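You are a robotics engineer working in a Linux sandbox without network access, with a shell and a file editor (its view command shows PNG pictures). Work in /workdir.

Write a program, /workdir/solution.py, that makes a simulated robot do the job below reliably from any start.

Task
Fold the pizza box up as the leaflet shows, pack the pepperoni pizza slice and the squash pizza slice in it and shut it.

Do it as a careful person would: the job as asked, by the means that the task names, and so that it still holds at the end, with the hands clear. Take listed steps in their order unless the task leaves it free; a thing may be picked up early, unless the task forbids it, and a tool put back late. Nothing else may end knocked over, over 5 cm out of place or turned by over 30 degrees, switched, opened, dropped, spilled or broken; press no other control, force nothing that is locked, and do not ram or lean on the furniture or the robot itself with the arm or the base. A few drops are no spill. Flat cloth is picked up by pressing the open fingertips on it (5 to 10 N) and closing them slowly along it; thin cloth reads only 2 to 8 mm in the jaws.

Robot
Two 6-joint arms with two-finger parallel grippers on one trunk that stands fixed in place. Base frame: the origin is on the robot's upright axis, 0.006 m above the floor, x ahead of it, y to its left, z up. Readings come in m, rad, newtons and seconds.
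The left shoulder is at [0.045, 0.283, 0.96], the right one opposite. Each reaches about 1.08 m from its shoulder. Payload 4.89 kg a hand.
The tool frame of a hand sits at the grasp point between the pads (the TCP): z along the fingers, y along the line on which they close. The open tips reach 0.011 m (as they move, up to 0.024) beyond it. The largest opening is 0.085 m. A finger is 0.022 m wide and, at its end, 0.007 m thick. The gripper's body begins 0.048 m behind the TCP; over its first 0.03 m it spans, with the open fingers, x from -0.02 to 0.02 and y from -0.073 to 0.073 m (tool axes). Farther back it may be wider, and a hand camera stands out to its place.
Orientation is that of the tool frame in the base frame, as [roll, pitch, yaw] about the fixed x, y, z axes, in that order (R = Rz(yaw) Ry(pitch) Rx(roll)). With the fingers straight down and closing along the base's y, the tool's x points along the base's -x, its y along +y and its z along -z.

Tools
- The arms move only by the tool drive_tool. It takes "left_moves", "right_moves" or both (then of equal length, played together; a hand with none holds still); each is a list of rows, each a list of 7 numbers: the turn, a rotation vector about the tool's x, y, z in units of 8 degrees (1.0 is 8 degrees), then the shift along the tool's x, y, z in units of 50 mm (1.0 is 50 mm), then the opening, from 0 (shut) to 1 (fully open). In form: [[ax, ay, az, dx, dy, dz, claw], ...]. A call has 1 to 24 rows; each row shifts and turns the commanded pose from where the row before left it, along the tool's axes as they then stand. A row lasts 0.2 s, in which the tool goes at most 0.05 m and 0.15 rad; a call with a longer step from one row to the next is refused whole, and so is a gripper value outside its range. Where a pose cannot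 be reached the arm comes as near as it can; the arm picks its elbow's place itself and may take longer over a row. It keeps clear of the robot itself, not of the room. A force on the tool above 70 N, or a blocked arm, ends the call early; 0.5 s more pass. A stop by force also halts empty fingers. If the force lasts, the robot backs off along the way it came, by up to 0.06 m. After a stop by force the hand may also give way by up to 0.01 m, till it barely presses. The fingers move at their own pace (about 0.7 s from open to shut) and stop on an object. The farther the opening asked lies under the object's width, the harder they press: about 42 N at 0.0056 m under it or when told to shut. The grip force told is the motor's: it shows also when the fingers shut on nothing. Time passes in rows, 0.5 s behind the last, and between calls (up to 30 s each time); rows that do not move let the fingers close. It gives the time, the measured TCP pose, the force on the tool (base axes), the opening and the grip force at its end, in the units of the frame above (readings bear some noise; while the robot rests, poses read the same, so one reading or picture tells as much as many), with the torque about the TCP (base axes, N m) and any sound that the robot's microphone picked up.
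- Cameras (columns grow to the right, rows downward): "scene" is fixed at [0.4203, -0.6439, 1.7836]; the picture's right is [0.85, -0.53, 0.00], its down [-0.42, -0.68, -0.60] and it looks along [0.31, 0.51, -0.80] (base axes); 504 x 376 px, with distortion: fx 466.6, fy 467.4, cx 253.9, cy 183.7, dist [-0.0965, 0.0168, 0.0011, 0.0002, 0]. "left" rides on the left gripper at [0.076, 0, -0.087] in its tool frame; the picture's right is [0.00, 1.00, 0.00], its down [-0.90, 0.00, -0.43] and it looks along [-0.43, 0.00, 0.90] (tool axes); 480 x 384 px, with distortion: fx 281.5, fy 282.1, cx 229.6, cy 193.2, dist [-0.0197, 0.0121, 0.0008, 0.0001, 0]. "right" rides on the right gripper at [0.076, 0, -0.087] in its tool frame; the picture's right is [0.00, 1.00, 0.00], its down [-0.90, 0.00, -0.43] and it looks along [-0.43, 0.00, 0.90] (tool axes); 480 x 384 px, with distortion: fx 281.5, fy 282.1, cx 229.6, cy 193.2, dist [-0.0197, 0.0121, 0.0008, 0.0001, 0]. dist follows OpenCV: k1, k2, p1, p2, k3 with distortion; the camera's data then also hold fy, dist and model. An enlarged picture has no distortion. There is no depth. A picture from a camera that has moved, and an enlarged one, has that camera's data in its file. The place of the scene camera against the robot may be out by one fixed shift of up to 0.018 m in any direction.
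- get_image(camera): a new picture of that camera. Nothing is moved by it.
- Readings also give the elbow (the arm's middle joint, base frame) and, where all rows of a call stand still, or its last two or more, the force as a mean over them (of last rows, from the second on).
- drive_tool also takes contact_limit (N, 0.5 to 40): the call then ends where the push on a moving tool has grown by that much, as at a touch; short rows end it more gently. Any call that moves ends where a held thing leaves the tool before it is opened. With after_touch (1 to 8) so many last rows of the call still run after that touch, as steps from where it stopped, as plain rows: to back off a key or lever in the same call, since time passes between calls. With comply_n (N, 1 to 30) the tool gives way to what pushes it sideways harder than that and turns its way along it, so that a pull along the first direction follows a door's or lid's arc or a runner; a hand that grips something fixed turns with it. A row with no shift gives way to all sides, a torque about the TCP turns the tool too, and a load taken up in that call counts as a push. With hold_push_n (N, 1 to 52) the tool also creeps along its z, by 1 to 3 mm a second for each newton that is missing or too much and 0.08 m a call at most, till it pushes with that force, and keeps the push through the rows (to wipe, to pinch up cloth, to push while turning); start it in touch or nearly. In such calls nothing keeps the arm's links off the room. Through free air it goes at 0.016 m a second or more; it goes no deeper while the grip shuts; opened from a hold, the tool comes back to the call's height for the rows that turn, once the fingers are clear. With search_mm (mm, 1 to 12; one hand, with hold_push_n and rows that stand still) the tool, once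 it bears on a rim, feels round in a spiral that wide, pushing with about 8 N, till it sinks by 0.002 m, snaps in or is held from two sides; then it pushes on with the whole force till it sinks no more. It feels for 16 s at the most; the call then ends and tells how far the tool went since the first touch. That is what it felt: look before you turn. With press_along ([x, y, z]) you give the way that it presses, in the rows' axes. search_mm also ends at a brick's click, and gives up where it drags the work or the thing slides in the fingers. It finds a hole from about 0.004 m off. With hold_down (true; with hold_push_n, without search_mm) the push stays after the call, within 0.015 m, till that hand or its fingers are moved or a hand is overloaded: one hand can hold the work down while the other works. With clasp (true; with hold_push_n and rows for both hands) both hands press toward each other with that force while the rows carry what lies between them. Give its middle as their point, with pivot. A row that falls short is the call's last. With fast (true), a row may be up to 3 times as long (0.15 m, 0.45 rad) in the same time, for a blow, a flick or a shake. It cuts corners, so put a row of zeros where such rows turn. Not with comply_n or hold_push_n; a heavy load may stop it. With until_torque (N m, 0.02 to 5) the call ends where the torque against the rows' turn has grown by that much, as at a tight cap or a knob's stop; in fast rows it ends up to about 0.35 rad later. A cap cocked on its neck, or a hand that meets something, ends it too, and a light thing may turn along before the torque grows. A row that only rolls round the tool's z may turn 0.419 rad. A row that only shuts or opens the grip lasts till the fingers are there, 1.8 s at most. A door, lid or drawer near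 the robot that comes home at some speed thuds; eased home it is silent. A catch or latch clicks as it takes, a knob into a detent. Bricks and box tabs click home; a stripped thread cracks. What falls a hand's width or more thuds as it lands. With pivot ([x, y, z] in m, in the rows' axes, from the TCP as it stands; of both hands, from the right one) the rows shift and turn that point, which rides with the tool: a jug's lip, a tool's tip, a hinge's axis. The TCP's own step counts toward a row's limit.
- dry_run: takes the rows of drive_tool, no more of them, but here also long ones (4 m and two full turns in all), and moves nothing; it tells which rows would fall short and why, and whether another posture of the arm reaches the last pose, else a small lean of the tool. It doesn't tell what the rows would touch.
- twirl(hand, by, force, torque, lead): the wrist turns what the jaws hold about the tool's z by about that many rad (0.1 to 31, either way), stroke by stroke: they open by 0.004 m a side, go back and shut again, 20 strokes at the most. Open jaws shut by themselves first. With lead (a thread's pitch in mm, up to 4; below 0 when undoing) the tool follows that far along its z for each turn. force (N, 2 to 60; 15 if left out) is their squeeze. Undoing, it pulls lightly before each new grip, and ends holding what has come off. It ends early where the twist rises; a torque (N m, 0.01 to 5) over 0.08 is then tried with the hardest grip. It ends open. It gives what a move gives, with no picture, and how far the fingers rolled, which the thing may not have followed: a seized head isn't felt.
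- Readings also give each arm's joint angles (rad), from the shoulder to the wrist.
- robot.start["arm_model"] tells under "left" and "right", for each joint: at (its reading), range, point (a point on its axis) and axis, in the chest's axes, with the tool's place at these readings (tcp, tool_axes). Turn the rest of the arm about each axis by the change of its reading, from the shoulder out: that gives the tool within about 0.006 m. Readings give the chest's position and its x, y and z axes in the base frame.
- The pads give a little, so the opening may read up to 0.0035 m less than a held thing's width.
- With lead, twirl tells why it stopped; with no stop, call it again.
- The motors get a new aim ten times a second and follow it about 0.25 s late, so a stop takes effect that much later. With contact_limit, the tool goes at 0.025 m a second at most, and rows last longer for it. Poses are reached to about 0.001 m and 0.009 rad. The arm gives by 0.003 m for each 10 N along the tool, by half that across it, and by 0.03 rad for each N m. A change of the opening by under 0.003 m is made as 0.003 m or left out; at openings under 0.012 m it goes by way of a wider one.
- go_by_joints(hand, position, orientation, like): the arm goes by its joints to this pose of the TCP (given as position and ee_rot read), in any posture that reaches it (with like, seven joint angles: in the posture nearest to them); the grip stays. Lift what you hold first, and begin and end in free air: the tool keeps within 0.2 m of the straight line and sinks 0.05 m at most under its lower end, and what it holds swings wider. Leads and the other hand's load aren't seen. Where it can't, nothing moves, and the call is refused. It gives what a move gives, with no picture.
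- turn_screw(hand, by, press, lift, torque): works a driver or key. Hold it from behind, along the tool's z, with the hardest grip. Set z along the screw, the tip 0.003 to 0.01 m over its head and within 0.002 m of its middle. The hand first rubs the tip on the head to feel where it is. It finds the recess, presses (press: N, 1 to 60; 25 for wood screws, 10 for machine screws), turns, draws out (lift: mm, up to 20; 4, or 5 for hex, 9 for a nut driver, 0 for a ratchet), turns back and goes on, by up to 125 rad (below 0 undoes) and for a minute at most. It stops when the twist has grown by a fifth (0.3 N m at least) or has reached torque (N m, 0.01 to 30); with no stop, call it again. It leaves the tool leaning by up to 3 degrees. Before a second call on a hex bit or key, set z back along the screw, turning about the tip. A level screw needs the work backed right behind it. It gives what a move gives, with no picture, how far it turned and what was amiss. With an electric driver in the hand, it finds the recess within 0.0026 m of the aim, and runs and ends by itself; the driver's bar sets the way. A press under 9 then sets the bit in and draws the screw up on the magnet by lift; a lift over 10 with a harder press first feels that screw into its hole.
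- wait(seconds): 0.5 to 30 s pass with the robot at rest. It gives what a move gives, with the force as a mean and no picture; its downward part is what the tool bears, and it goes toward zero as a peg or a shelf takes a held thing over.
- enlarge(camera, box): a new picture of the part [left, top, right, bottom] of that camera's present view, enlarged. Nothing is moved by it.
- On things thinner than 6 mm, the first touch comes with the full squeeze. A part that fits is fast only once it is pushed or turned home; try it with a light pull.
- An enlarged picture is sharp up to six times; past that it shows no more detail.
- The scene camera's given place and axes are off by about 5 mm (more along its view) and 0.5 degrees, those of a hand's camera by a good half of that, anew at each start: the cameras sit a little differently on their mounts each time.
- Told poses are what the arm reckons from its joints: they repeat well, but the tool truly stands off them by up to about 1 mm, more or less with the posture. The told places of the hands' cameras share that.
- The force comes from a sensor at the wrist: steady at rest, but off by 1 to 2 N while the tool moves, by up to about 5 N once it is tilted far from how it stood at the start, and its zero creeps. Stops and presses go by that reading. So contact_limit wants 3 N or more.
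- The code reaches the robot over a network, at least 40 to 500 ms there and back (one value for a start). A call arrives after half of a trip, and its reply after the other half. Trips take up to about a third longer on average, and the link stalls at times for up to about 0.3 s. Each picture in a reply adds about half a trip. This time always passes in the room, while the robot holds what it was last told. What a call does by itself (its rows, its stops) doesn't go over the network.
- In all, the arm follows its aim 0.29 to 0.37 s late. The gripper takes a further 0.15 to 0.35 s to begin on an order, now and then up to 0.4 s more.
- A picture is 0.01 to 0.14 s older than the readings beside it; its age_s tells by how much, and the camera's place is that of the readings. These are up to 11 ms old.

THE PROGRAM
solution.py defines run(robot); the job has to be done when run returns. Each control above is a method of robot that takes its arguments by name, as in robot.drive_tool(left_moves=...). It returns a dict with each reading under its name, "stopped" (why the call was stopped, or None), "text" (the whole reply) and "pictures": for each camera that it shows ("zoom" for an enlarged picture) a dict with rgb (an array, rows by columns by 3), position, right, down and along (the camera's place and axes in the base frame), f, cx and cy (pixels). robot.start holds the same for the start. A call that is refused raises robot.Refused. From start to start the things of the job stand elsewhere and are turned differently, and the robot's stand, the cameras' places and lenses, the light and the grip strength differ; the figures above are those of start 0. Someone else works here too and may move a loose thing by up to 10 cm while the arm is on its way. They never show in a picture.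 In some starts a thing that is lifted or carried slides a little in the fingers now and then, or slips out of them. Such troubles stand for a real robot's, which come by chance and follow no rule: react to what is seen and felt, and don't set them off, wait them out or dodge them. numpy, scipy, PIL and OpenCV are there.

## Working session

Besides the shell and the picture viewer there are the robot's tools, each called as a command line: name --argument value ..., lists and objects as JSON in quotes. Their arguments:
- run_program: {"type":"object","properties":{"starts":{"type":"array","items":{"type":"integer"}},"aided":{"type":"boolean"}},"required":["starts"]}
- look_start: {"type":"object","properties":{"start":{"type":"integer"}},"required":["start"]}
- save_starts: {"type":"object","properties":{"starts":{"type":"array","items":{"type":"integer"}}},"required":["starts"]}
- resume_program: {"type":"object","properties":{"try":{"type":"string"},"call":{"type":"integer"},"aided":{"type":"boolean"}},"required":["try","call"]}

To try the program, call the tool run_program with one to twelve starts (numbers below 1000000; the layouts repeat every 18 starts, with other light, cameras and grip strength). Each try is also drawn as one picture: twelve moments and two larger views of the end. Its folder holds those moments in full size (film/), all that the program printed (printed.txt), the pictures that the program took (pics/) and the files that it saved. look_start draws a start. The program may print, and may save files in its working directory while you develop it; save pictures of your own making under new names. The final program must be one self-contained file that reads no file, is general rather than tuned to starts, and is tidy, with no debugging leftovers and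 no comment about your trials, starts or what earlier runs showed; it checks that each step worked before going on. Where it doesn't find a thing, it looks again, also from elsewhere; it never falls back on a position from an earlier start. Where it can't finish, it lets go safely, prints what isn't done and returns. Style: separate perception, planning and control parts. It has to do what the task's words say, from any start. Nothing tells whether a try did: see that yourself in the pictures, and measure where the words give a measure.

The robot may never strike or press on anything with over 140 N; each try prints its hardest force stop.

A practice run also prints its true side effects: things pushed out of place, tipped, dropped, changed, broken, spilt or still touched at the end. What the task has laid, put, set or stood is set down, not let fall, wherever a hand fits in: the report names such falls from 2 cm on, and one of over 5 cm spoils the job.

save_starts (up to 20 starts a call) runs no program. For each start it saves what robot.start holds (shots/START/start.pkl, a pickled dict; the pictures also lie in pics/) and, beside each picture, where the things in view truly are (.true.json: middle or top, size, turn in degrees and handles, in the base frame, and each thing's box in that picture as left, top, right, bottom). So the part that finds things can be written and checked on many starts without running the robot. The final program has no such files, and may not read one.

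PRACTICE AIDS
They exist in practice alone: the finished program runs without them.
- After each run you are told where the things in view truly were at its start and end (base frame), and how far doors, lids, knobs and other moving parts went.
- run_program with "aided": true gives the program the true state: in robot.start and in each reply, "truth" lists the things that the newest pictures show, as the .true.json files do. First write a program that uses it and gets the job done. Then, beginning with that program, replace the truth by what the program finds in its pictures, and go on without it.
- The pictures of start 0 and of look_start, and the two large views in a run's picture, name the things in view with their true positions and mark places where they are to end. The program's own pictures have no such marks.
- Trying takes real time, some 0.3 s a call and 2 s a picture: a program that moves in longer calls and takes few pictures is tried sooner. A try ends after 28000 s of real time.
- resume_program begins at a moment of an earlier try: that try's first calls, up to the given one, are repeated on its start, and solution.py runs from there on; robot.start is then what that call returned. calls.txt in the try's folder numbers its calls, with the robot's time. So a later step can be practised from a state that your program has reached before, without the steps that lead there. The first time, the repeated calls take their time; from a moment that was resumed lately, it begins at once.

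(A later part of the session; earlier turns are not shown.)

```bash
cd /workdir && ls runs | tail -30 && wc -l src/*.py
```

```text
034_start1
036_start16
036_start17
036_start6
037_start6
038_start16
038_start17
038_start6
039_start6
040_start6
041_start6
042_start1
042_start17
042_start2
042_start24
043_start24
043_start3
043_start4
043_start5
043_start7
044_start10
044_start11
044_start12
044_start13
044_start14
044_start18
044_start19
044_start26
044_start27
044_start33
  182 src/1_geometry.py
  339 src/2_perception.py
  268 src/3_planning.py
  104 src/4_control.py
  492 src/5_job.py
 1385 total
```

```bash
cd /workdir && cat src/1_geometry.py src/2_perception.py
```

```text
"""Folds a pizza box, packs two slices in it and shuts it.

Flat card cannot be picked off a table, so the blank is first slid out over the table's near
edge, where a finger gets under its flaps. Card springs back, so each crease is folded well
past a right angle and held there. Lengths are in mm, angles in degrees, forces in N.
"""
from collections import namedtuple
from contextlib import suppress
from functools import partial

import cv2
import numpy as np
from scipy import ndimage
from scipy.optimize import least_squares
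from scipy.spatial.transform import Rotation
from scipy.stats import siegelslopes

# ======================================================================== geometry

X, Y, Z = np.eye(3)
Pose = namedtuple("Pose", "p R gap")  # TCP, tool axes, opening of the jaws

MAX_GAP = 85.0
TIP = 24.0  # shut fingertips beyond the TCP
PAD_HALF = 11.0  # half a finger's width
TIP_RADIUS = 12.5  # the shut fingers, seen along the tool's x, are a rod with a round end


def vec(*v):
    return np.array(v, float)


def unit(v):
    return np.asarray(v, float) / np.linalg.norm(v)


def sin(a):
    return np.sin(np.radians(a))


def cos(a):
    return np.cos(np.radians(a))


def heading(v):
    return float(np.degrees(np.arctan2(v[1], v[0])))


def wrap(a, period=360.0):
    return (a + period / 2) % period - period / 2


def rot(axis, angle):
    return cv2.Rodrigues(unit(axis) * np.radians(angle))[0]


def tool(fingers, camera):
    """Tool axes with the fingers along one direction and the camera toward another."""
    z = unit(fingers)
    x = unit(camera - z * (camera @ z))
    return np.column_stack([x, np.cross(z, x), z])


def tip_reach(gap):
    """How far the fingertips stand beyond the TCP at this opening."""
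    return TIP - 0.8 * (57 - np.sqrt(57 ** 2 - (gap / 2 - 2.7) ** 2))


def tip_on(point, R, gap=0.0):
    """The pose that puts the lowest part of the fingertips on a point."""
    down = np.sign(np.round(R.T @ -Z, 3))
    return Pose(point - R @ vec(PAD_HALF * down[0], (6.5 + gap / 2) * down[1], tip_reach(gap)), R, gap)


def shifted(pose, by):
    return pose._replace(p=pose.p + by)


class Place:
    """A level frame in the room. With handed = -1 it is mirrored: its y runs to the right."""

    def __init__(self, origin, yaw, handed=1):
        self.origin, self.yaw, self.handed = np.array(origin, float), yaw, handed
        self.mirror = np.diag([1.0, handed, 1.0])
        self.axes = rot(Z, yaw) @ self.mirror

    def point(self, p):
        return self.origin + np.asarray(p, float) @ self.axes.T

    def local(self, p):
        return (p - self.origin) @ self.axes

    def pose(self, pose):
        return Pose(self.point(pose.p), self.axes @ pose.R @ self.mirror, pose.gap)

    def local_pose(self, pose):
        return Pose(self.local(pose.p), self.axes.T @ pose.R @ self.mirror, pose.gap)

    def moved(self, dx=0.0, dy=0.0, dyaw=0.0, dz=0.0, about=None):
        origin = self.origin if about is None else about + rot(Z, dyaw) @ (self.origin - about)
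        return Place(origin + vec(dx, dy, dz), self.yaw + dyaw, self.handed)


# The box in its own frame: origin in the middle of the base, y toward the lid, x away from
# the robot. `side` is NEAR or FAR, `end` is FRONT or BACK.
NEAR, FAR = FRONT, BACK = -1, 1
CARD = 3.0
SIDE_X, SIDE_H = 86.5, 48.5
EAR_Y = 88.2
WALL_Y, WALL_H, WALL_TOP = 91.5, 48.0, 7.0
LID_Y, LID_L = WALL_Y + WALL_H, 173.3
FLAP_Y = LID_Y + LID_L
WING_X, WING_H = 82.1, 39.0

SIDE = {NEAR: "near side", FAR: "far side"}
WING = {NEAR: "near wing", FAR: "far wing"}
EAR = {(NEAR, FRONT): "near front ear", (FAR, FRONT): "far front ear",
       (NEAR, BACK): "near back ear", (FAR, BACK): "far back ear"}

Panel = namedtuple("Panel", "parent hinge axis outline")


def blank_panels():
    """The panels of the flat blank, each after the one that it hangs on."""
    def across(parent, *half):
        outline = [(x, y, 0) for x, y in half] + [(-x, y, 0) for x, y in half[::-1]]
        return Panel(parent, half[0][1] * Y, np.sign(half[0][1]) * X, np.array(outline, float))

    def beside(parent, side, axis, *outline):
        points = np.array([(side * x, y, 0) for x, y in outline], float)
        return Panel(parent, points[0], axis, points)

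    panels = {
        "base": across(None, (SIDE_X, -WALL_Y), (SIDE_X, WALL_Y)),
        "front wall": across("base", (88, -WALL_Y), (88, -LID_Y)),
        "wall top": across("front wall", (84, -LID_Y), (84, -LID_Y - WALL_TOP)),
        "inner wall": across("wall top", (84, -LID_Y - WALL_TOP), (84, -193)),
        "back wall": across("base", (86, WALL_Y), (86, LID_Y)),
        "lid": across("back wall", (WING_X, LID_Y), (WING_X, FLAP_Y)),
        "flap": across("lid", (76, FLAP_Y), (65, 351.5)),
    }
    for side in (NEAR, FAR):
        panels[SIDE[side]] = beside("base", side, -side * Y,
                                    (SIDE_X, -EAR_Y), (135, -EAR_Y), (135, EAR_Y), (SIDE_X, EAR_Y))
        panels[WING[side]] = beside("lid", side, -side * Y, (WING_X, 146), (92, 148), (104, 160),
                                    (121, 188), (121, 290), (WING_X, 305))
        for end, tip in ((FRONT, 147), (BACK, 142)):
            outline = (89, EAR_Y), (133, EAR_Y), (133, tip - 20), (122, tip), (89, tip)
            panels[EAR[side, end]] = beside(SIDE[side], side, end * X, *[(x, end * y) for x, y in outline])
    return panels


def crease_at(name, start, stop):
    """The panel that swings about this edge of the named one; None for a cut edge."""
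    for other, panel in PANELS.items():
        if panel.parent and name in (other, panel.parent):
            if not np.cross([start, stop] - panel.hinge, panel.axis).any():
                return other
    return None


PANELS = blank_panels()
CREASES = {name: [crease_at(name, *edge) for edge in zip(panel.outline, np.roll(panel.outline, -1, 0))]
           for name, panel in PANELS.items()}

Slab = namedtuple("Slab", "outline normal thickness plainness")  # a convex plate, and how well each edge shows

SLICE_SIZE = (122.0, 51.0)
SLICE = [Slab(np.array([(x * SLICE_SIZE[0] / 2, y * SLICE_SIZE[1] / 2, 8.5)
                        for x, y in ((-1, -1), (1, -1), (1, 1), (-1, 1))]), Z, 17.0, np.ones(4))]


def box_shape(folds):
    """The panels of the box with their creases folded by these angles."""
    frames, shape = {None: (np.eye(3), np.zeros(3))}, []
    for name, panel in PANELS.items():
        R, shift = frames[panel.parent]
        turned = R @ rot(panel.axis, folds[name])
        frames[name] = turned, shift + (R - turned) @ panel.hinge
        plainness = vec(*[0.4 * sin(folds[crease]) ** 2 if crease else 1 for crease in CREASES[name]])
        shape.append(Slab(panel.outline @ turned.T + frames[name][1], turned[:, 2], CARD, plainness))
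    return shape

# ======================================================================== perception
# A shape is found by laying it over the picture: it should cover the pixels of its colour,
# and its edges should lie on edges.


def ramp(values, zero, one):
    return np.clip((values - zero) / (one - zero), 0, 1)


def sample(image, pixels):
    """The image at these pixels; 0 outside it."""
    at = np.float32(pixels)
    return cv2.remap(image, at if at.ndim == 3 else at[None], None, cv2.INTER_LINEAR).reshape(
        at.shape[:-1] + image.shape[2:])


def gripper_hulls(pose):
    """Corners of convex bodies that enclose a gripper and its camera."""
    def body(*sections):
        return pose.p + np.array([(x, y, z) for z, xs, ys in sections for x in xs for y in ys]) @ pose.R.T

    half, tip = pose.gap / 2, tip_reach(pose.gap)
    hulls = [body((-60, (-42, 42), (-45, 45)), (-260, (-50, 50), (-50, 50))),
             body((-70, (0, 100), (-28, 28)), (-130, (0, 110), (-28, 28)))]
    for s in (-1, 1):
        hulls += [body((tip + 1, (-13, 13), (s * (half - 2), s * (half + 14))),
                       (tip - 45, (-13, 13), (s * (half - 2), s * (half + 15)))),
                  body((tip - 37, (-21, 21), (s * (half - 3), s * (half + 30))),
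                       (-64, (-24, 24), (0, s * (66 + 0.3 * half))))]
    return hulls


class Camera:
    """What is learnt about a hand's camera: its shift and turn against the told place, and its colour cast."""

    def __init__(self):
        self.mount, self.cast = np.zeros(6), None


class View:
    """A picture of a hand's camera, as lightness and two colour ratios in which the table is neutral."""

    def __init__(self, picture, camera, own, other):
        self.picture, self.camera = picture, camera
        self.remount(camera.mount)
        rgb = cv2.GaussianBlur(np.float32(picture["rgb"]), (0, 0), 0.7)
        r, g, b = cv2.split(np.log(rgb + 6))
        self.clear = 1 - self.cover(gripper_hulls(own)[2:] + gripper_hulls(other)) / np.float32(255)
        grey = (abs(r - g - 0.04) < 0.1) & (abs(g - b - 0.04) < 0.1) & (rgb.max(2) < 250) & (g * self.clear > 4.6)
        if camera.cast is None and grey.mean() > 0.05:
            camera.cast = float(np.median((r - g)[grey])), float(np.median((g - b)[grey]))
        cast = camera.cast or (0.04, 0.04)
        self.light, self.red, self.yellow = g, r - g - cast[0], g - b - cast[1]
        channels = cv2.merge([self.light, 2.5 * self.red, 1.5 * self.yellow])
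        dx, dy = (cv2.Sobel(channels, -1, i, 1 - i) / 8 for i in (1, 0))
        self.edges = cv2.merge([(dx * dx).sum(2), (dx * dy).sum(2), (dy * dy).sum(2), self.clear])

    def remount(self, mount):
        told = np.array([self.picture[axis] for axis in ("right", "down", "along")])
        self.eye = 1000 * np.array(self.picture["position"]) + mount[:3] @ told
        self.axes = Rotation.from_rotvec(mount[3:], degrees=True).as_matrix() @ told

    def project(self, points):
        cam, d = self.picture, (points - self.eye) @ self.axes.T
        x, y = np.moveaxis(d[..., :2] / np.maximum(d[..., 2:], 10), -1, 0)
        k1, k2, p1, p2, _ = cam["dist"]
        r2 = np.minimum(x * x + y * y, 1.5)
        swell = 1 + k1 * r2 + k2 * r2 * r2 + 2 * p1 * y + 2 * p2 * x
        return np.stack([cam["cx"] + cam["f"] * (x * swell + p2 * r2),
                         cam["cy"] + cam["fy"] * (y * swell + p1 * r2)], -1)

    def cover(self, bodies):
        """The pixels that convex bodies cover, as 255."""
        image = np.zeros(self.picture["rgb"].shape[:2], np.uint8)
        for corners in bodies:
            cv2.fillConvexPoly(image, cv2.convexHull(np.int32(16 * self.project(corners))), 255, shift=4)
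        return image

    def table(self):
        return ramp(np.maximum(abs(self.red), abs(self.yellow)), 0.14, 0.07) * ramp(self.light, 4.1, 4.4)

    def card(self):
        tan = ramp(self.red - 0.8 * self.yellow, 0.03, -0.01) * ramp(self.red, 0.06, 0.1)
        return (2 * tan * ramp(self.yellow, 0.09, 0.15) * ramp(self.yellow, 0.46, 0.32) - 1) * self.clear

    def pepperoni(self):
        return ramp(self.red - self.yellow, 0.08, 0.16) * ramp(self.red, 0.12, 0.18) * self.clear

    def pizza(self, height):
        """Cheese, which is yellower than wood or at least than the sauce on it, crust and pepperoni."""
        def closed(image, mm):
            size = 2 * int(mm / 2 * self.picture["f"] / (self.eye[2] - height)) + 1
            return cv2.morphologyEx(image, cv2.MORPH_CLOSE, cv2.getStructuringElement(cv2.MORPH_ELLIPSE, (size, size)))

        ruddy = cv2.GaussianBlur(self.red - 0.58 * self.yellow, (0, 0), 1) * self.clear
        cheese = np.maximum(ramp(ruddy, -0.04, -0.08), ramp(closed(ruddy, 25) - ruddy, 0.03, 0.05) * (ruddy < 0.01))
        crust = ramp(self.yellow, 0.52, 0.6) * ramp(ruddy, 0.1, 0.05)
        baked = np.maximum(cheese * ramp(self.yellow, 0.18, 0.24), crust) * ramp(self.light, 3.8, 4.1)
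        return (1.5 * closed(np.maximum(baked * self.clear, self.pepperoni()), 11) - 0.5) * self.clear


def corners(place, shape):
    return [place.point(np.vstack([s.outline + k * s.thickness * s.normal for k in (-0.5, 0.5)])) for s in shape]


def edge_points(view, place, shape, count=14):
    """Points on the edges of a shape, the edges' normals in the picture, and how many pixels of them show."""
    eye, steps = place.local(view.eye), (np.arange(count)[:, None, None] + 0.5) / count
    points, tangents, shares, outwards = [], [], [], []
    for outline, normal, thickness, plainness in shape:
        sides = np.roll(outline, -1, 0) - outline
        out = sides @ np.cross(np.eye(3), normal)
        out *= np.sign(out[0] @ (outline[0] - outline[2])) / np.linalg.norm(out, axis=1, keepdims=True)
        middle = outline + steps * sides
        facing = np.sign(normal @ (eye - outline[0])) * normal * thickness / 2
        points += [middle + facing, middle - facing]
        tangents += [sides / count] * 2
        seen = ((eye - middle) * out).sum(2) / np.linalg.norm(eye - middle, axis=2)
        shares += [plainness * np.ones_like(seen), plainness * np.maximum(seen, 0)]
        outwards.append(out)
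    points, tangents, shares = np.hstack(points), np.vstack(tangents), np.hstack(shares)
    rays = eye - points
    for (outline, normal, *_), out in zip(shape, outwards):
        far = (outline[0] - points) @ normal / (rays @ normal + 1e-9)
        inside = ((points + far[..., None] * rays) @ out.T < (outline * out).sum(1)).all(2)
        shares[inside & (far > 0)] = 0
    along = view.project(place.point(points + tangents)) - view.project(place.point(points))
    length = np.linalg.norm(along, axis=2) + 1e-9
    shown = shares > 0
    return place.point(points[shown]), (along[..., ::-1] * (1, -1) / length[..., None])[shown], (shares * length)[shown]


def edge_strength(view, pixels, normals):
    """Positive on an edge of the picture that has this normal, negative on plain ground, 0 out of sight."""
    xx, xy, yy, clear = np.moveaxis(sample(view.edges, pixels), -1, 0)
    nx, ny = normals.T
    slope = np.sqrt(np.maximum(xx * nx * nx + 2 * xy * nx * ny + yy * ny * ny, 0))
    return clear * (slope / (slope + 0.12) - 0.25)


def agreement(view, colour, place, shape):
    points, normals, lengths = edge_points(view, place, shape)
    covered = view.cover(corners(place, shape))
    return (cv2.mean(colour, covered)[0] * cv2.countNonZero(covered) / 8
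            + lengths @ edge_strength(view, view.project(points), normals))


def climb(score, start, steps):
    """Pattern search for the best score."""
    best, top = np.array(start, float), score(start)
    for scale in (4, 2, 1, 0.4):
        for _ in range(2):
            for move in np.diag(steps) * scale:
                for way in (move, -move):
                    before = top
                    while (value := score(best + way)) > top:
                        best, top = best + way, value
                    if top > before:
                        break
    return best


def level_grid(centre, reach, cell):
    x, y = np.meshgrid(*[np.arange(-(reach // cell), reach // cell + 1) * cell] * 2)
    return centre + np.stack([x, y, 0 * x], -1)


def search(colour, stencil, turns):
    """Where and how turned a stencil best covers a colour and leaves its surroundings free of it, in cells."""
    rim = cv2.dilate(stencil, np.ones((9, 9), np.uint8)) - stencil
    half, best = len(stencil) // 2, (-np.inf,)
    colour = np.pad(colour, half)
    for turn in turns:
        spun = cv2.warpAffine(stencil - rim, cv2.getRotationMatrix2D((half, half), -float(turn), 1), stencil.shape)
        _, value, _, spot = cv2.minMaxLoc(cv2.matchTemplate(colour, spun, cv2.TM_CCORR))
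        best = max(best, (value, *spot, turn))
    return vec(*best[1:3]) + half - len(colour) // 2, best[3]


def search_box(views, box, folds, reach, turns):
    cell = 4
    floor = level_grid(box.origin, reach + 380, cell)
    card = sum(sample(view.card(), view.project(floor)) for view in views)
    stencil, eye = np.zeros((191, 191), np.float32), views[0].eye - box.origin
    for body in corners(box, box_shape(folds)):
        rays = body - views[0].eye
        shadow = eye[:2] - rays[:, :2] * eye[2] / rays[:, 2:]
        cv2.fillConvexPoly(stencil, cv2.convexHull(np.int32(np.round(shadow / cell + 95))), 1)
    shift, turn = search(np.clip(card, -1, 1), stencil, turns)
    return box.moved(*shift * cell, turn)


def fit_box(view, box, folds, creases):
    """Settles the box, and the angles of these creases, from a guess that is not far off."""
    def score(place, angles):
        return agreement(view, card, place, box_shape(angles))

    def settled(free):
        def state(v):
            return box.moved(*v[:3], about=middle), {**folds, **dict(zip(free, v[3:]))}

        start = [0, 0, 0] + [folds[name] for name in free]
        return state(climb(lambda v: score(*state(v)), start, [1, 1, 0.5] + [1.5] * len(free)))

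    def scanned(name):
        angles = folds[name], *range(-80 if name in EAR.values() else 0, 130, 4)
        return max(({**folds, name: a} for a in angles), key=lambda tried: score(box, tried))

    card = view.card()
    points, _, lengths = edge_points(view, box, box_shape(folds))
    middle = np.average(points, 0, lengths * sample(view.clear, view.project(points)) + 1e-6)
    for name in creases:
        if PANELS[name].hinge[0] == 0:
            folds = scanned(name)
    box, folds = settled([])
    for name in creases:
        folds = scanned(name)
    return settled(creases)


def outline_share(view, colour, place, shape):
    """The share of the shape's outline that has the colour within and not without."""
    covered, square = view.cover(corners(place, shape)), np.ones((3, 3), np.uint8)
    within, without = (abs(np.float32(step(covered, square, iterations=6)) - step(covered, square, iterations=2))
                       * view.clear / 255 for step in (cv2.erode, cv2.dilate))
    return min((within * (colour > -0.3)).sum() / (within.sum() + 100),
               (without * (colour < 0.3)).sum() / (without.sum() + 100))


def find_blank(views):
    """The flat blank, and roughly how high it lies; None if it is not in view."""
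    def score(v):
        return sum(agreement(view, card, box.moved(*v), shape) for view, card in zip(views, cards))

    folds = dict.fromkeys(PANELS, 0.0)
    shape, cards = box_shape(folds), [view.card() for view in views]
    box = search_box(views, Place((780, 0, 740), 0), folds, 400, range(-180, 180, 4))
    for _ in range(2):
        box = box.moved(*climb(score, np.zeros(4), (1.5, 1.5, 0.5, 2)))
    if max(outline_share(view, card, box, shape) for view, card in zip(views, cards)) < 0.75:
        return None
    return Place(box.origin, wrap(box.yaw, 180), 1 if abs(wrap(box.yaw)) < 90 else -1)


def box_share(view, box, folds):
    return outline_share(view, view.card(), box, box_shape(folds))


def track_box(view, box, folds, creases):
    """The box and its creases, looked for farther off where it is not as expected; None if it is lost."""
    def share(state):
        return box_share(view, *state)

    best = fit_box(view, box, folds, creases)
    if share(best) < 0.85:
        for _ in range(2):
            box = search_box([view], box, folds, 150, range(-45, 46, 3))
        best = max(best, fit_box(view, box, folds, creases), key=share)
    return best if share(best) > 0.65 else None


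def calibrate(views, blank):
    """Fits the flat blank, whose height is known, together with the way the cameras sit on the hands."""
    def misses(v):
        place, errors = blank.moved(*v[:3]), [v[3:] / np.tile((3, 3, 3, 0.3, 0.3, 0.3), 2)]
        for view, (local, normals, found) in zip(views, matches):
            view.camera.mount = v[3:].reshape(2, 6)[int(view.camera is views[0].camera)]
            view.remount(view.camera.mount)
            errors.append(((view.project(place.point(local)) - found) * normals).sum(1))
        return np.concatenate(errors)

    shape, offsets, matches = box_shape(dict.fromkeys(PANELS, 0.0)), np.linspace(-4, 4, 33), []
    for view in views:
        card = view.card()
        seen = blank.moved(*climb(lambda v: agreement(view, card, blank.moved(*v), shape), np.zeros(4), (1, 1, 0.4, 1)))
        points, normals, _ = edge_points(view, seen, shape)
        pixels = view.project(points)
        strength = edge_strength(view, pixels + offsets[:, None, None] * normals, normals)
        peak = np.maximum(strength - strength.max(0) + 0.08, 0)
        found = pixels + (offsets @ peak / peak.sum(0))[:, None] * normals
        inner, outer = (sample(card, found + k * normals) for k in (-4, 4))
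        good = (inner * outer < -0.7) & (points[:, 2] > seen.origin[2])
        matches.append((seen.local(points[good]), normals[good], found[good]))
    v = least_squares(misses, np.zeros(15), loss="soft_l1", f_scale=0.7).x
    misses(v)
    return blank.moved(*v[:3])


def find_table_edge(view, box):
    """The table's near edge: a frame on it at y = 0, with x onto the table; None if it does not show."""
    floor = level_grid(vec(view.eye[0], view.eye[1], box.origin[2] - CARD / 2), 330, 1.5)
    pixels, table = view.project(floor), view.table()
    beside = (1 - table) * (view.card() < 0)
    before = ndimage.uniform_filter1d(sample(beside * view.clear, pixels), 13, axis=1, origin=6)
    behind = ndimage.uniform_filter1d(sample(table * view.clear, pixels), 13, axis=1, origin=-6)
    step = before * behind
    rows = np.flatnonzero(step.max(1) > 0.7)
    if len(rows) < 100:
        return None
    x, y, _ = floor[rows, step[rows].argmax(1)].T
    slope, offset = siegelslopes(x, y)
    return Place((offset, 0, box.origin[2]), -np.degrees(np.arctan(slope)), box.handed)


def find_slice(view, kind, height, leeway=0.0):
    """The slice of this kind, whose underside is at about this height; None if it is not in view."""
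    def state(v):
        rise = np.clip(v[3], -leeway, leeway)
        return place.moved(*v[:2] + rise * sight[:2] / sight[2], v[2], rise)

    cell, top = 2.5, height + SLICE[0].thickness
    ahead = view.eye + view.axes[2] * (top - view.eye[2]) / view.axes[2, 2]
    pizza, spots = view.pizza(top), view.pepperoni()
    colour = pizza + (3 * spots - 0.3 * view.clear if kind == "pepperoni" else -3 * spots)
    stencil = np.float32((abs(level_grid(np.zeros(3), 85, cell)[..., :2]) < np.divide(SLICE_SIZE, 2)).all(2))
    shift, turn = search(sample(colour, view.project(level_grid(ahead, 400, cell))), stencil, range(-90, 90, 5))
    place = Place((*ahead[:2] + shift * cell, height), turn)
    sight = place.origin + 12 * Z - view.eye
    place = state(climb(lambda v: agreement(view, pizza, state(v), SLICE), np.zeros(4), (1, 1, 1, 1)))
    covered = view.cover(corners(place, SLICE))
    filled, spotted = (cv2.mean(image, covered)[0] for image in (pizza, spots))
    return place if filled > 0.25 and (spotted > 0.08) == (kind == "pepperoni") and spotted < 0.5 else None


def topping(view, place):
    """The pattern on a slice that lies at this place, without its light and shade, as a unit vector."""
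    x, y = np.meshgrid(np.arange(-56, 57, 1.5), np.arange(-15, 16, 1.5))
    pixels = view.project(place.point(np.stack([x, y, 0 * x + SLICE[0].thickness], -1)))
    patch = cv2.merge([sample(view.light, pixels), sample(view.yellow, pixels)])
    return unit(np.tanh(15 * (cv2.GaussianBlur(patch, (0, 0), 1) - cv2.GaussianBlur(patch, (0, 0), 4))).ravel())


def find_held(view, pattern, expected):
    """A slice with this pattern that may have slid along or down between the fingers; None if it is gone."""
    places = [Place(expected.point((along, aside, -down)), expected.yaw)
              for along in np.arange(-30, 31, 1.5) for aside in (-2, 0, 2) for down in (0, 5, 10)]
    best = max(places, key=lambda place: pattern @ topping(view, place))
    return best if pattern @ topping(view, best) > 0.55 else None
```

```bash
cd /workdir && cat src/3_planning.py src/4_control.py
```

```text
# ======================================================================== planning
# Poses and paths, mostly in the frame of the box. The FRONT hand is the one on the front
# wall's side, the BACK hand the one on the lid's side.

EDGE_X = -35.0  # where the table's edge runs under the box while it is folded
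SLANT = 36.0  # how far fingers lean toward the robot to get under an overhanging flap
NOOK = {FRONT: vec(84.5, -156, 0), BACK: vec(75.5, 322, 0)}
SHOULDER = {"left": vec(60, 420, 960), "right": vec(60, -420, 960)}  # on the arm's first axis
PLUMB = tool(-Z, -X)


def wrist(hand, pose):
    """How far out from the shoulder and how far above it the wrist stands, in the plane of the arm."""
    x, y, z = pose.p - 242 * pose.R[:, 2] - SHOULDER[hand]
    return np.sqrt(max(x * x + y * y - 134 ** 2, 0)), z


def in_reach(hand, pose):
    """Whether the arm gets there with a little to spare."""
    out, up = wrist(hand, pose)
    return np.hypot(out - 97, up) < 805


def steepened(hand, pose):
    """Slanted fingers, set as much more upright as keeps the wrist off the shoulder."""
    while wrist(hand, pose)[0] < 270 and pose.R[0, 2] > 0:
        pose = pose._replace(R=rot(Y, 1) @ pose.R)
    return pose


def homeward(hand, point):
    return unit((SHOULDER[hand] - point) * (1, 1, 0))


def drawn_in(hand, pose):
    """A pose in free air, brought as much nearer to the shoulder as the arm needs."""
    home = homeward(hand, pose.p)
    while not in_reach(hand, shifted(pose, -25 * home)):
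        pose = shifted(pose, 10 * home)
    return pose


def upright(end, lean=0.0, slant=0.0):
    """Fingers down, camera to the hand's own end; the wrist leans that way and slants toward the robot."""
    return rot(Y, -slant) @ rot(X, -end * lean) @ tool(-Z, end * Y)


def overview(y, height=280.0):
    return Pose(vec(-8, y, height), PLUMB, 0.0)


def parked(end):
    return Pose(vec(-70, 80 + end * 300, 260), PLUMB, 0.0)


# ---- sliding the blank

def work_place(box, edge):
    """Along the table's edge, as near to where the blank lies as the reach of both arms allows."""
    along = max(edge.local(box.origin)[1], 0.8 * (edge.origin[0] - 700))
    return Place(edge.point((-EDGE_X, along, 0)), edge.yaw, box.handed)


def end_errors(box, goal):
    """How far each end of the blank has yet to go, away from the robot."""
    return {end: -goal.local(box.point(NOOK[end] * Y))[0] for end in (FRONT, BACK)}


def pushing_sides(errors):
    """From which side each end is pushed; a push at one end swings the other one back a little."""
    return {end: FAR if errors[end] + 0.2 * errors[-end] < 0 else NEAR for end in errors}


def pusher(side, end, clear=0.0):
    """A fingertip on the table, in the nook beside the inner wall or beside the lid's flap."""
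    spot = NOOK[end] * (side, 1, 1) + vec(side * clear, end * clear, -CARD)
    return tip_on(spot, rot(Y, -30 if side == FAR else 5) @ PLUMB)


# ---- folding

def on_long_flap(hinge, length, angle, R):
    """Shut fingers bearing on the outside of a side or wing that stands at this angle."""
    out = np.sign(hinge[0]) * X
    along, normal = out * cos(angle) + Z * sin(angle), out * sin(angle) - Z * cos(angle)
    shaft = unit(-R[:, 2] * (1, 0, 1))
    edge = hinge + length * along + CARD / 2 * normal
    if shaft @ normal > 0:
        centre = edge - 10 * along + TIP_RADIUS * normal
    else:
        centre = edge - 10 * shaft + TIP_RADIUS * (out * shaft[2] - Z * (shaft @ out))
    if hinge[0] > 0:
        centre[2] = max(centre[2], TIP_RADIUS + 3)
    return Pose(centre + PAD_HALF * abs(R[:, 0] @ shaft) * shaft - TIP_RADIUS * R[:, 2], R, 0.0)


def long_flap_path(hinge, length, angles):
    """A near flap is met from below, with the fingers slanted; they come upright on the way."""
    under = np.interp(angles, (45, 100), (hinge[0] < 0, 0))
    return [on_long_flap(hinge, length, a, upright(BACK, 20 * (1 - u), 10 * (hinge[0] < 0) + (SLANT - 10) * u))
            for a, u in zip(angles, under)]


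def tilt_path(hinge, length, angles, end):
    """Fingers under the near edge swing the whole blank up about a far crease."""
    near = hinge * (-1, 1, 1)
    return [shifted(on_long_flap(near, length, a, upright(end, 0, SLANT + 4)), hinge - near) for a in angles]


def on_end_panel(end, *links, start=WALL_Y):
    """The outside of the last of a chain of panels, given as (length, angle of the crease before it)."""
    point, total = vec(0, end * start, 0), 0.0
    for length, angle in links:
        total += angle
        point = point + length * vec(0, end * cos(total), sin(total))
    return point + CARD / 2 * vec(0, end * sin(total), -cos(total))


def under_rim(end, rim):
    """Slanted fingers on whose back the near rim of a panel rests."""
    R = upright(end, 0, SLANT)
    tip = rim + 30 * R[:, 2] - TIP_RADIUS * vec(cos(SLANT), 0, sin(SLANT)) + end * 8 * Y
    return Pose(tip - TIP * R[:, 2], R, 0.0)


def way_under(pose):
    """Fingers come in along their own length, a little clear of the rim, and take on their slant."""
    beside, steeper = shifted(pose, -10 * X), rot(Y, 20) @ pose.R
    return [Pose(beside.p - 31 * pose.R[:, 2] - TIP * steeper[:, 2], steeper, 0.0), beside]


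def over_rim(end, spot):
    """Slanted fingers whose tips bear on a panel that has passed the upright."""
    R = upright(end, 0, SLANT)
    return Pose(spot + vec(0, end * PAD_HALF, 3) - TIP * R[:, 2], R, 0.0)


def end_flap_path(hinge_y, half_width, radius, angles):
    """Swings an end wall or the lid's flap by its overhanging rim."""
    end = np.sign(hinge_y)
    rims = [on_end_panel(end, (radius, a), start=abs(hinge_y)) - half_width * X for a in angles]
    return [under_rim(end, rim) if a < 90 else over_rim(end, rim + 16 * X) for a, rim in zip(angles, rims)]


def ear_path(side, end, angles):
    """The outer finger swings an ear; the inner one holds the end wall flat while the ear crosses its rim."""
    gap, path = 55.0, []
    for a in angles:
        along, normal = vec(-side * sin(a), end * cos(a), 0), vec(side * cos(a), end * sin(a), 0)
        hinge = vec(side * (SIDE_X + 2), end * EAR_Y, np.interp(a, (-45, -20, 20, 45), (22, 0, 0, 22)))
        finger = hinge + 36 * along + (abs(normal) @ vec(6, PAD_HALF, 0) + CARD / 2) * normal
        path.append(Pose(finger + vec(-side * (gap / 2 + 6), 0, tip_reach(gap)), upright(end), gap))
    return path


def astride(tip, lean, gap=None):
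    """Jaws across the front of the box, placed by the inner fingertip; unless told, the outer one backs the wall."""
    R = rot(X, lean) @ PLUMB
    gap = (tip[1] + WALL_Y + 3.5) / cos(lean) if gap is None else gap
    return Pose(tip - R @ vec(0, gap / 2, tip_reach(gap)), R, gap)


def on_inner_wall(wall, top, inner, along):
    return on_end_panel(FRONT, (WALL_H, wall), (WALL_TOP, top), (along, inner))


def push_over_path():
    """The inner finger stands the front wall up and lays the inner wall over the ears."""
    stages = (38, 0, 0, 25), (55, 0, 0, 33), (70, 1, 1, 35), (88, 4, 2, 33), (90, 20, 12, 33), (90, 45, 12, 35)
    tips = [on_inner_wall(*stage) - 6 * Y for stage in stages] + [on_inner_wall(90, 70, 14, 35)]
    return [astride(tip, 35, 56) for tip in tips]


def roll_in_path():
    """The jaws close and come upright as they swing the inner wall down, till its tabs meet the base."""
    stages = (15, 35, 33), (30, 35, 30), (45, 36, 25), (58, 38, 18), (66, 41, 8)
    return [astride(on_inner_wall(90, 90, inner, along), lean) for inner, along, lean in stages]


def on_front_wall(height, gap, inward=0.0):
    """Upright jaws over the finished front wall, with their tips at this height."""
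    return Pose(vec(0, -EAR_Y + inward, height + TIP), PLUMB, gap)


# ---- shutting

def on_lid(slope, along):
    return on_end_panel(BACK, (WALL_H, 90), (along, 90 - slope))


def lid_path():
    """From behind, fingers lift the lid by its end, slide down it, and lower it till its flap is over the front wall."""
    lifting = [(0, 216, a) for a in np.linspace(6, 72, 8)] + [(0, 185, 80), (0, 125, 88)]
    lowering = [(WALL_H, 72, a) for a in np.linspace(100, 158, 5)]
    crosswise, R = Place((0, 0, 0), 90), upright(BACK, 0, -50)
    return [crosswise.pose(on_long_flap(vec(WALL_Y, 0, z), length, a, R)) for z, length, a in lifting + lowering]


def astride_flap(slope, lean, gap):
    """One finger on the lid by its front edge, the other before the flap."""
    return astride(on_lid(slope, LID_L - 13), lean, gap)


def against_end_wall(end, clear):
    """Shut fingers, leaning far out, that prop an end wall from without."""
    R = rot(X, -end * 50) @ PLUMB
    return Pose(vec(0, end * (WALL_Y + CARD / 2 + 4 + clear), 34) - TIP * R[:, 2], R, 0.0)


# ---- slices, in the base frame

PACKER = "right"
BERTHS = {"pepperoni": (35, 4), "squash": (-33, 4)}
OVER_BERTH = 36.0  # the height at which a carried slice is looked at before it is set down
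SLICE_GRIP = 47.7  # the opening at which the soft slice is held with about 2 N
CLOSING = SLICE_GRIP + 3.3 * vec(3, 2, 1, 0)  # the jaws shut in short steps, for their speed alone would dent it


def slice_grasp(place):
    """Jaws across the middle of a slice, leaning along it where the arm is short; None if out of reach."""
    along = place.axes[:, 0] * np.sign(place.axes[:, 0] @ vec(-1, -0.4, 0))
    back = along * np.sign(along @ homeward(PACKER, place.origin))
    for lean in (0, 7, 14, 20):
        R = tool(-Z * cos(lean) - back * sin(lean), along)
        tip = place.origin + (4 + PAD_HALF / 2 * sin(lean)) * Z
        pose = Pose(tip - tip_reach(SLICE_GRIP) * R[:, 2], R, 78.0)
        if in_reach(PACKER, shifted(pose, 50 * Z)):
            return pose
    return None


def rake_path(place):
    """Two fingertips behind a slice that lies too far off draw it toward the robot."""
    home = homeward(PACKER, place.origin)
    axis = int(abs(home @ place.axes[:, 1]) > 0.5)
    way = place.axes[:, axis] * np.sign(home @ place.axes[:, axis])
    behind = place.origin - (SLICE_SIZE[axis] / 2 + 22) * way + 4 * Z
    poses = [tip_on(behind, tool(-Z * cos(lean) - way * sin(lean), way), SLICE_SIZE[1 - axis] / 2 - 5)
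             for lean in range(15, 65, 5)]
    start = next((pose for pose in poses if in_reach(PACKER, shifted(pose, 40 * Z))), poses[-1])
    return [shifted(start, by) for by in (40 * Z, 0 * Z, 105 * way + 3 * Z, 100 * way + 60 * Z)]


def slice_view(place):
    return drawn_in(PACKER, Pose(place.origin + 170 * Z, tool(-Z, homeward(PACKER, place.origin)), MAX_GAP))


def carry_path(grasp, place, box, berth):
    """Low over the table, up over the nearest wall and a little down into the box; also where the slice then is."""
    x, y, z = box.local(place.origin)
    low, high = 35, WALL_H + 16
    if max(abs(x), abs(y)) < 175:
        way = [(x, y, high, 0)]
    elif y < -175:
        way = [(x, y, low, 0), (60, -178, low, 1), (60, -172, high, 1)]
    else:
        way = [(x, y, low, 0), (170, y, low, 0), (165, 60, low, 1), (155, 40, high, 1)]
    spin = wrap(box.yaw - 90 - heading(grasp.R[:, 0]))
    places = [Place(box.point(point), place.yaw + turned * spin)
              for *point, turned in [(x, y, z + 8, 0), *way, (*berth, high, 1), (*berth, OVER_BERTH, 1)]]
    return [there.pose(place.local_pose(grasp)) for there in places], places[-1]


def in_berth(place, box, berth):
    """Whether a slice leaves room for the other one and for the lid's flap and wings."""
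    x, y = box.local(place.origin)[:2] - berth
    return abs(x) < 9 and -10 < y < 22 and abs(wrap(place.yaw - box.yaw - 90, 180)) < 9

# ======================================================================== control

HANDS = ("left", "right")


class Trouble(Exception):
    """A step did not work."""


class Arms:
    """Moves the hands along paths of poses in the base frame and keeps their readings."""

    def __init__(self, robot):
        self.robot, self.reading, self.clicks = robot, robot.start, 0
        self.aim = {hand: self.measured(hand) for hand in HANDS}
        self.pressing = set()

    def measured(self, hand):
        r = self.reading
        return Pose(1000 * np.array(r[hand + "_position"]),
                    Rotation.from_euler("xyz", r[hand + "_ee_rot"]).as_matrix(),
                    min(1000 * r[hand + "_opening"], MAX_GAP))

    def force(self, hand):
        return np.array(self.reading[hand + "_contact_force"])

    def grip(self, hand):
        return self.reading[hand + "_grasp_force"]

    def picture(self, hand):
        return self.robot.get_image(camera=hand)["pictures"][hand]

    def resync(self, hands):
        for hand in hands:
            self.aim[hand] = self.measured(hand)._replace(gap=self.aim[hand].gap)

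    def wait(self, seconds):
        self.reading = self.robot.wait(seconds=seconds)

    def subdivide(self, paths, step):
        """Cuts paths with equally many poses into steps that are short enough for one row."""
        steps, last = [], self.aim
        for poses in zip(*paths.values()):
            goal = dict(zip(paths, poses))
            turn = {h: Rotation.from_matrix(last[h].R.T @ goal[h].R).as_rotvec() for h in paths}
            count = int(max(max(np.linalg.norm(goal[h].p - last[h].p) / step,
                                np.linalg.norm(turn[h]) / 0.14) for h in paths)) + 1
            for t in np.arange(1, count + 1) / count:
                steps.append({h: Pose(last[h].p + t * (goal[h].p - last[h].p),
                                      last[h].R @ Rotation.from_rotvec(t * turn[h]).as_matrix(),
                                      goal[h].gap) for h in paths})
            last = goal
        return steps

    @staticmethod
    def row(a, b):
        turn = Rotation.from_matrix(a.R.T @ b.R).as_rotvec(degrees=True) / 8
        return [float(v) for v in (*turn, *(a.R.T @ (b.p - a.p) / 50), np.clip(b.gap / MAX_GAP, 0, 1))]

    def drive(self, paths, step=45.0, **options):
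        """Follows the paths. Returns True where a touch that was asked for ended the move."""
        for hand in self.pressing & set(paths):
            self.let_up(hand)
        steps = self.subdivide(paths, step)
        while steps:
            batch, steps = steps[:24], steps[24:]
            rows = {hand + "_moves": [self.row(a[hand], b[hand]) for a, b in zip([self.aim] + batch, batch)]
                    for hand in paths}
            try:
                self.reading = self.robot.drive_tool(**rows, **options)
            except self.robot.Refused as refusal:
                raise Trouble(f"a move was refused ({refusal})") from refusal
            self.clicks += self.reading["text"].count("click")
            self.aim = {**self.aim, **batch[-1]}
            stopped = self.reading["stopped"]
            if stopped:
                self.resync(self.aim)
                if "left the tool" in stopped:
                    miss = [sum(np.linalg.norm(s[h].p - self.aim[h].p) for h in paths) for s in batch]
                    steps = batch[int(np.argmin(miss)):] + steps
                elif "as was asked" in stopped:
                    return True
                else:
                    raise Trouble(stopped)
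            elif "out of reach" in self.reading["text"]:
                self.resync([h for h in paths if h + " hand out of reach" in self.reading["text"]])
                if any(np.linalg.norm(self.aim[h].p - batch[-1][h].p) > 3 for h in paths):
                    raise Trouble("a pose is out of reach")
        return False

    def press(self, hand, force, way=-Z, seconds=1.0):
        """A hand that nearly touches bears down, and keeps doing so till it is moved."""
        along = self.aim[hand].R.T @ unit(way)
        self.drive({hand: [self.aim[hand]] * round(5 * seconds)},
                   hold_push_n=force, hold_down=True, press_along=[float(v) for v in along])
        self.resync([hand])
        self.pressing.add(hand)

    def let_up(self, hand):
        """Ends a press. The robot's aim lies deeper than the hand, so it is read anew in free air."""
        self.pressing.discard(hand)
        self.drive({hand: [shifted(self.aim[hand], z * Z) for z in (6, 12, 20, 32, 32)]})
        self.resync([hand])
```

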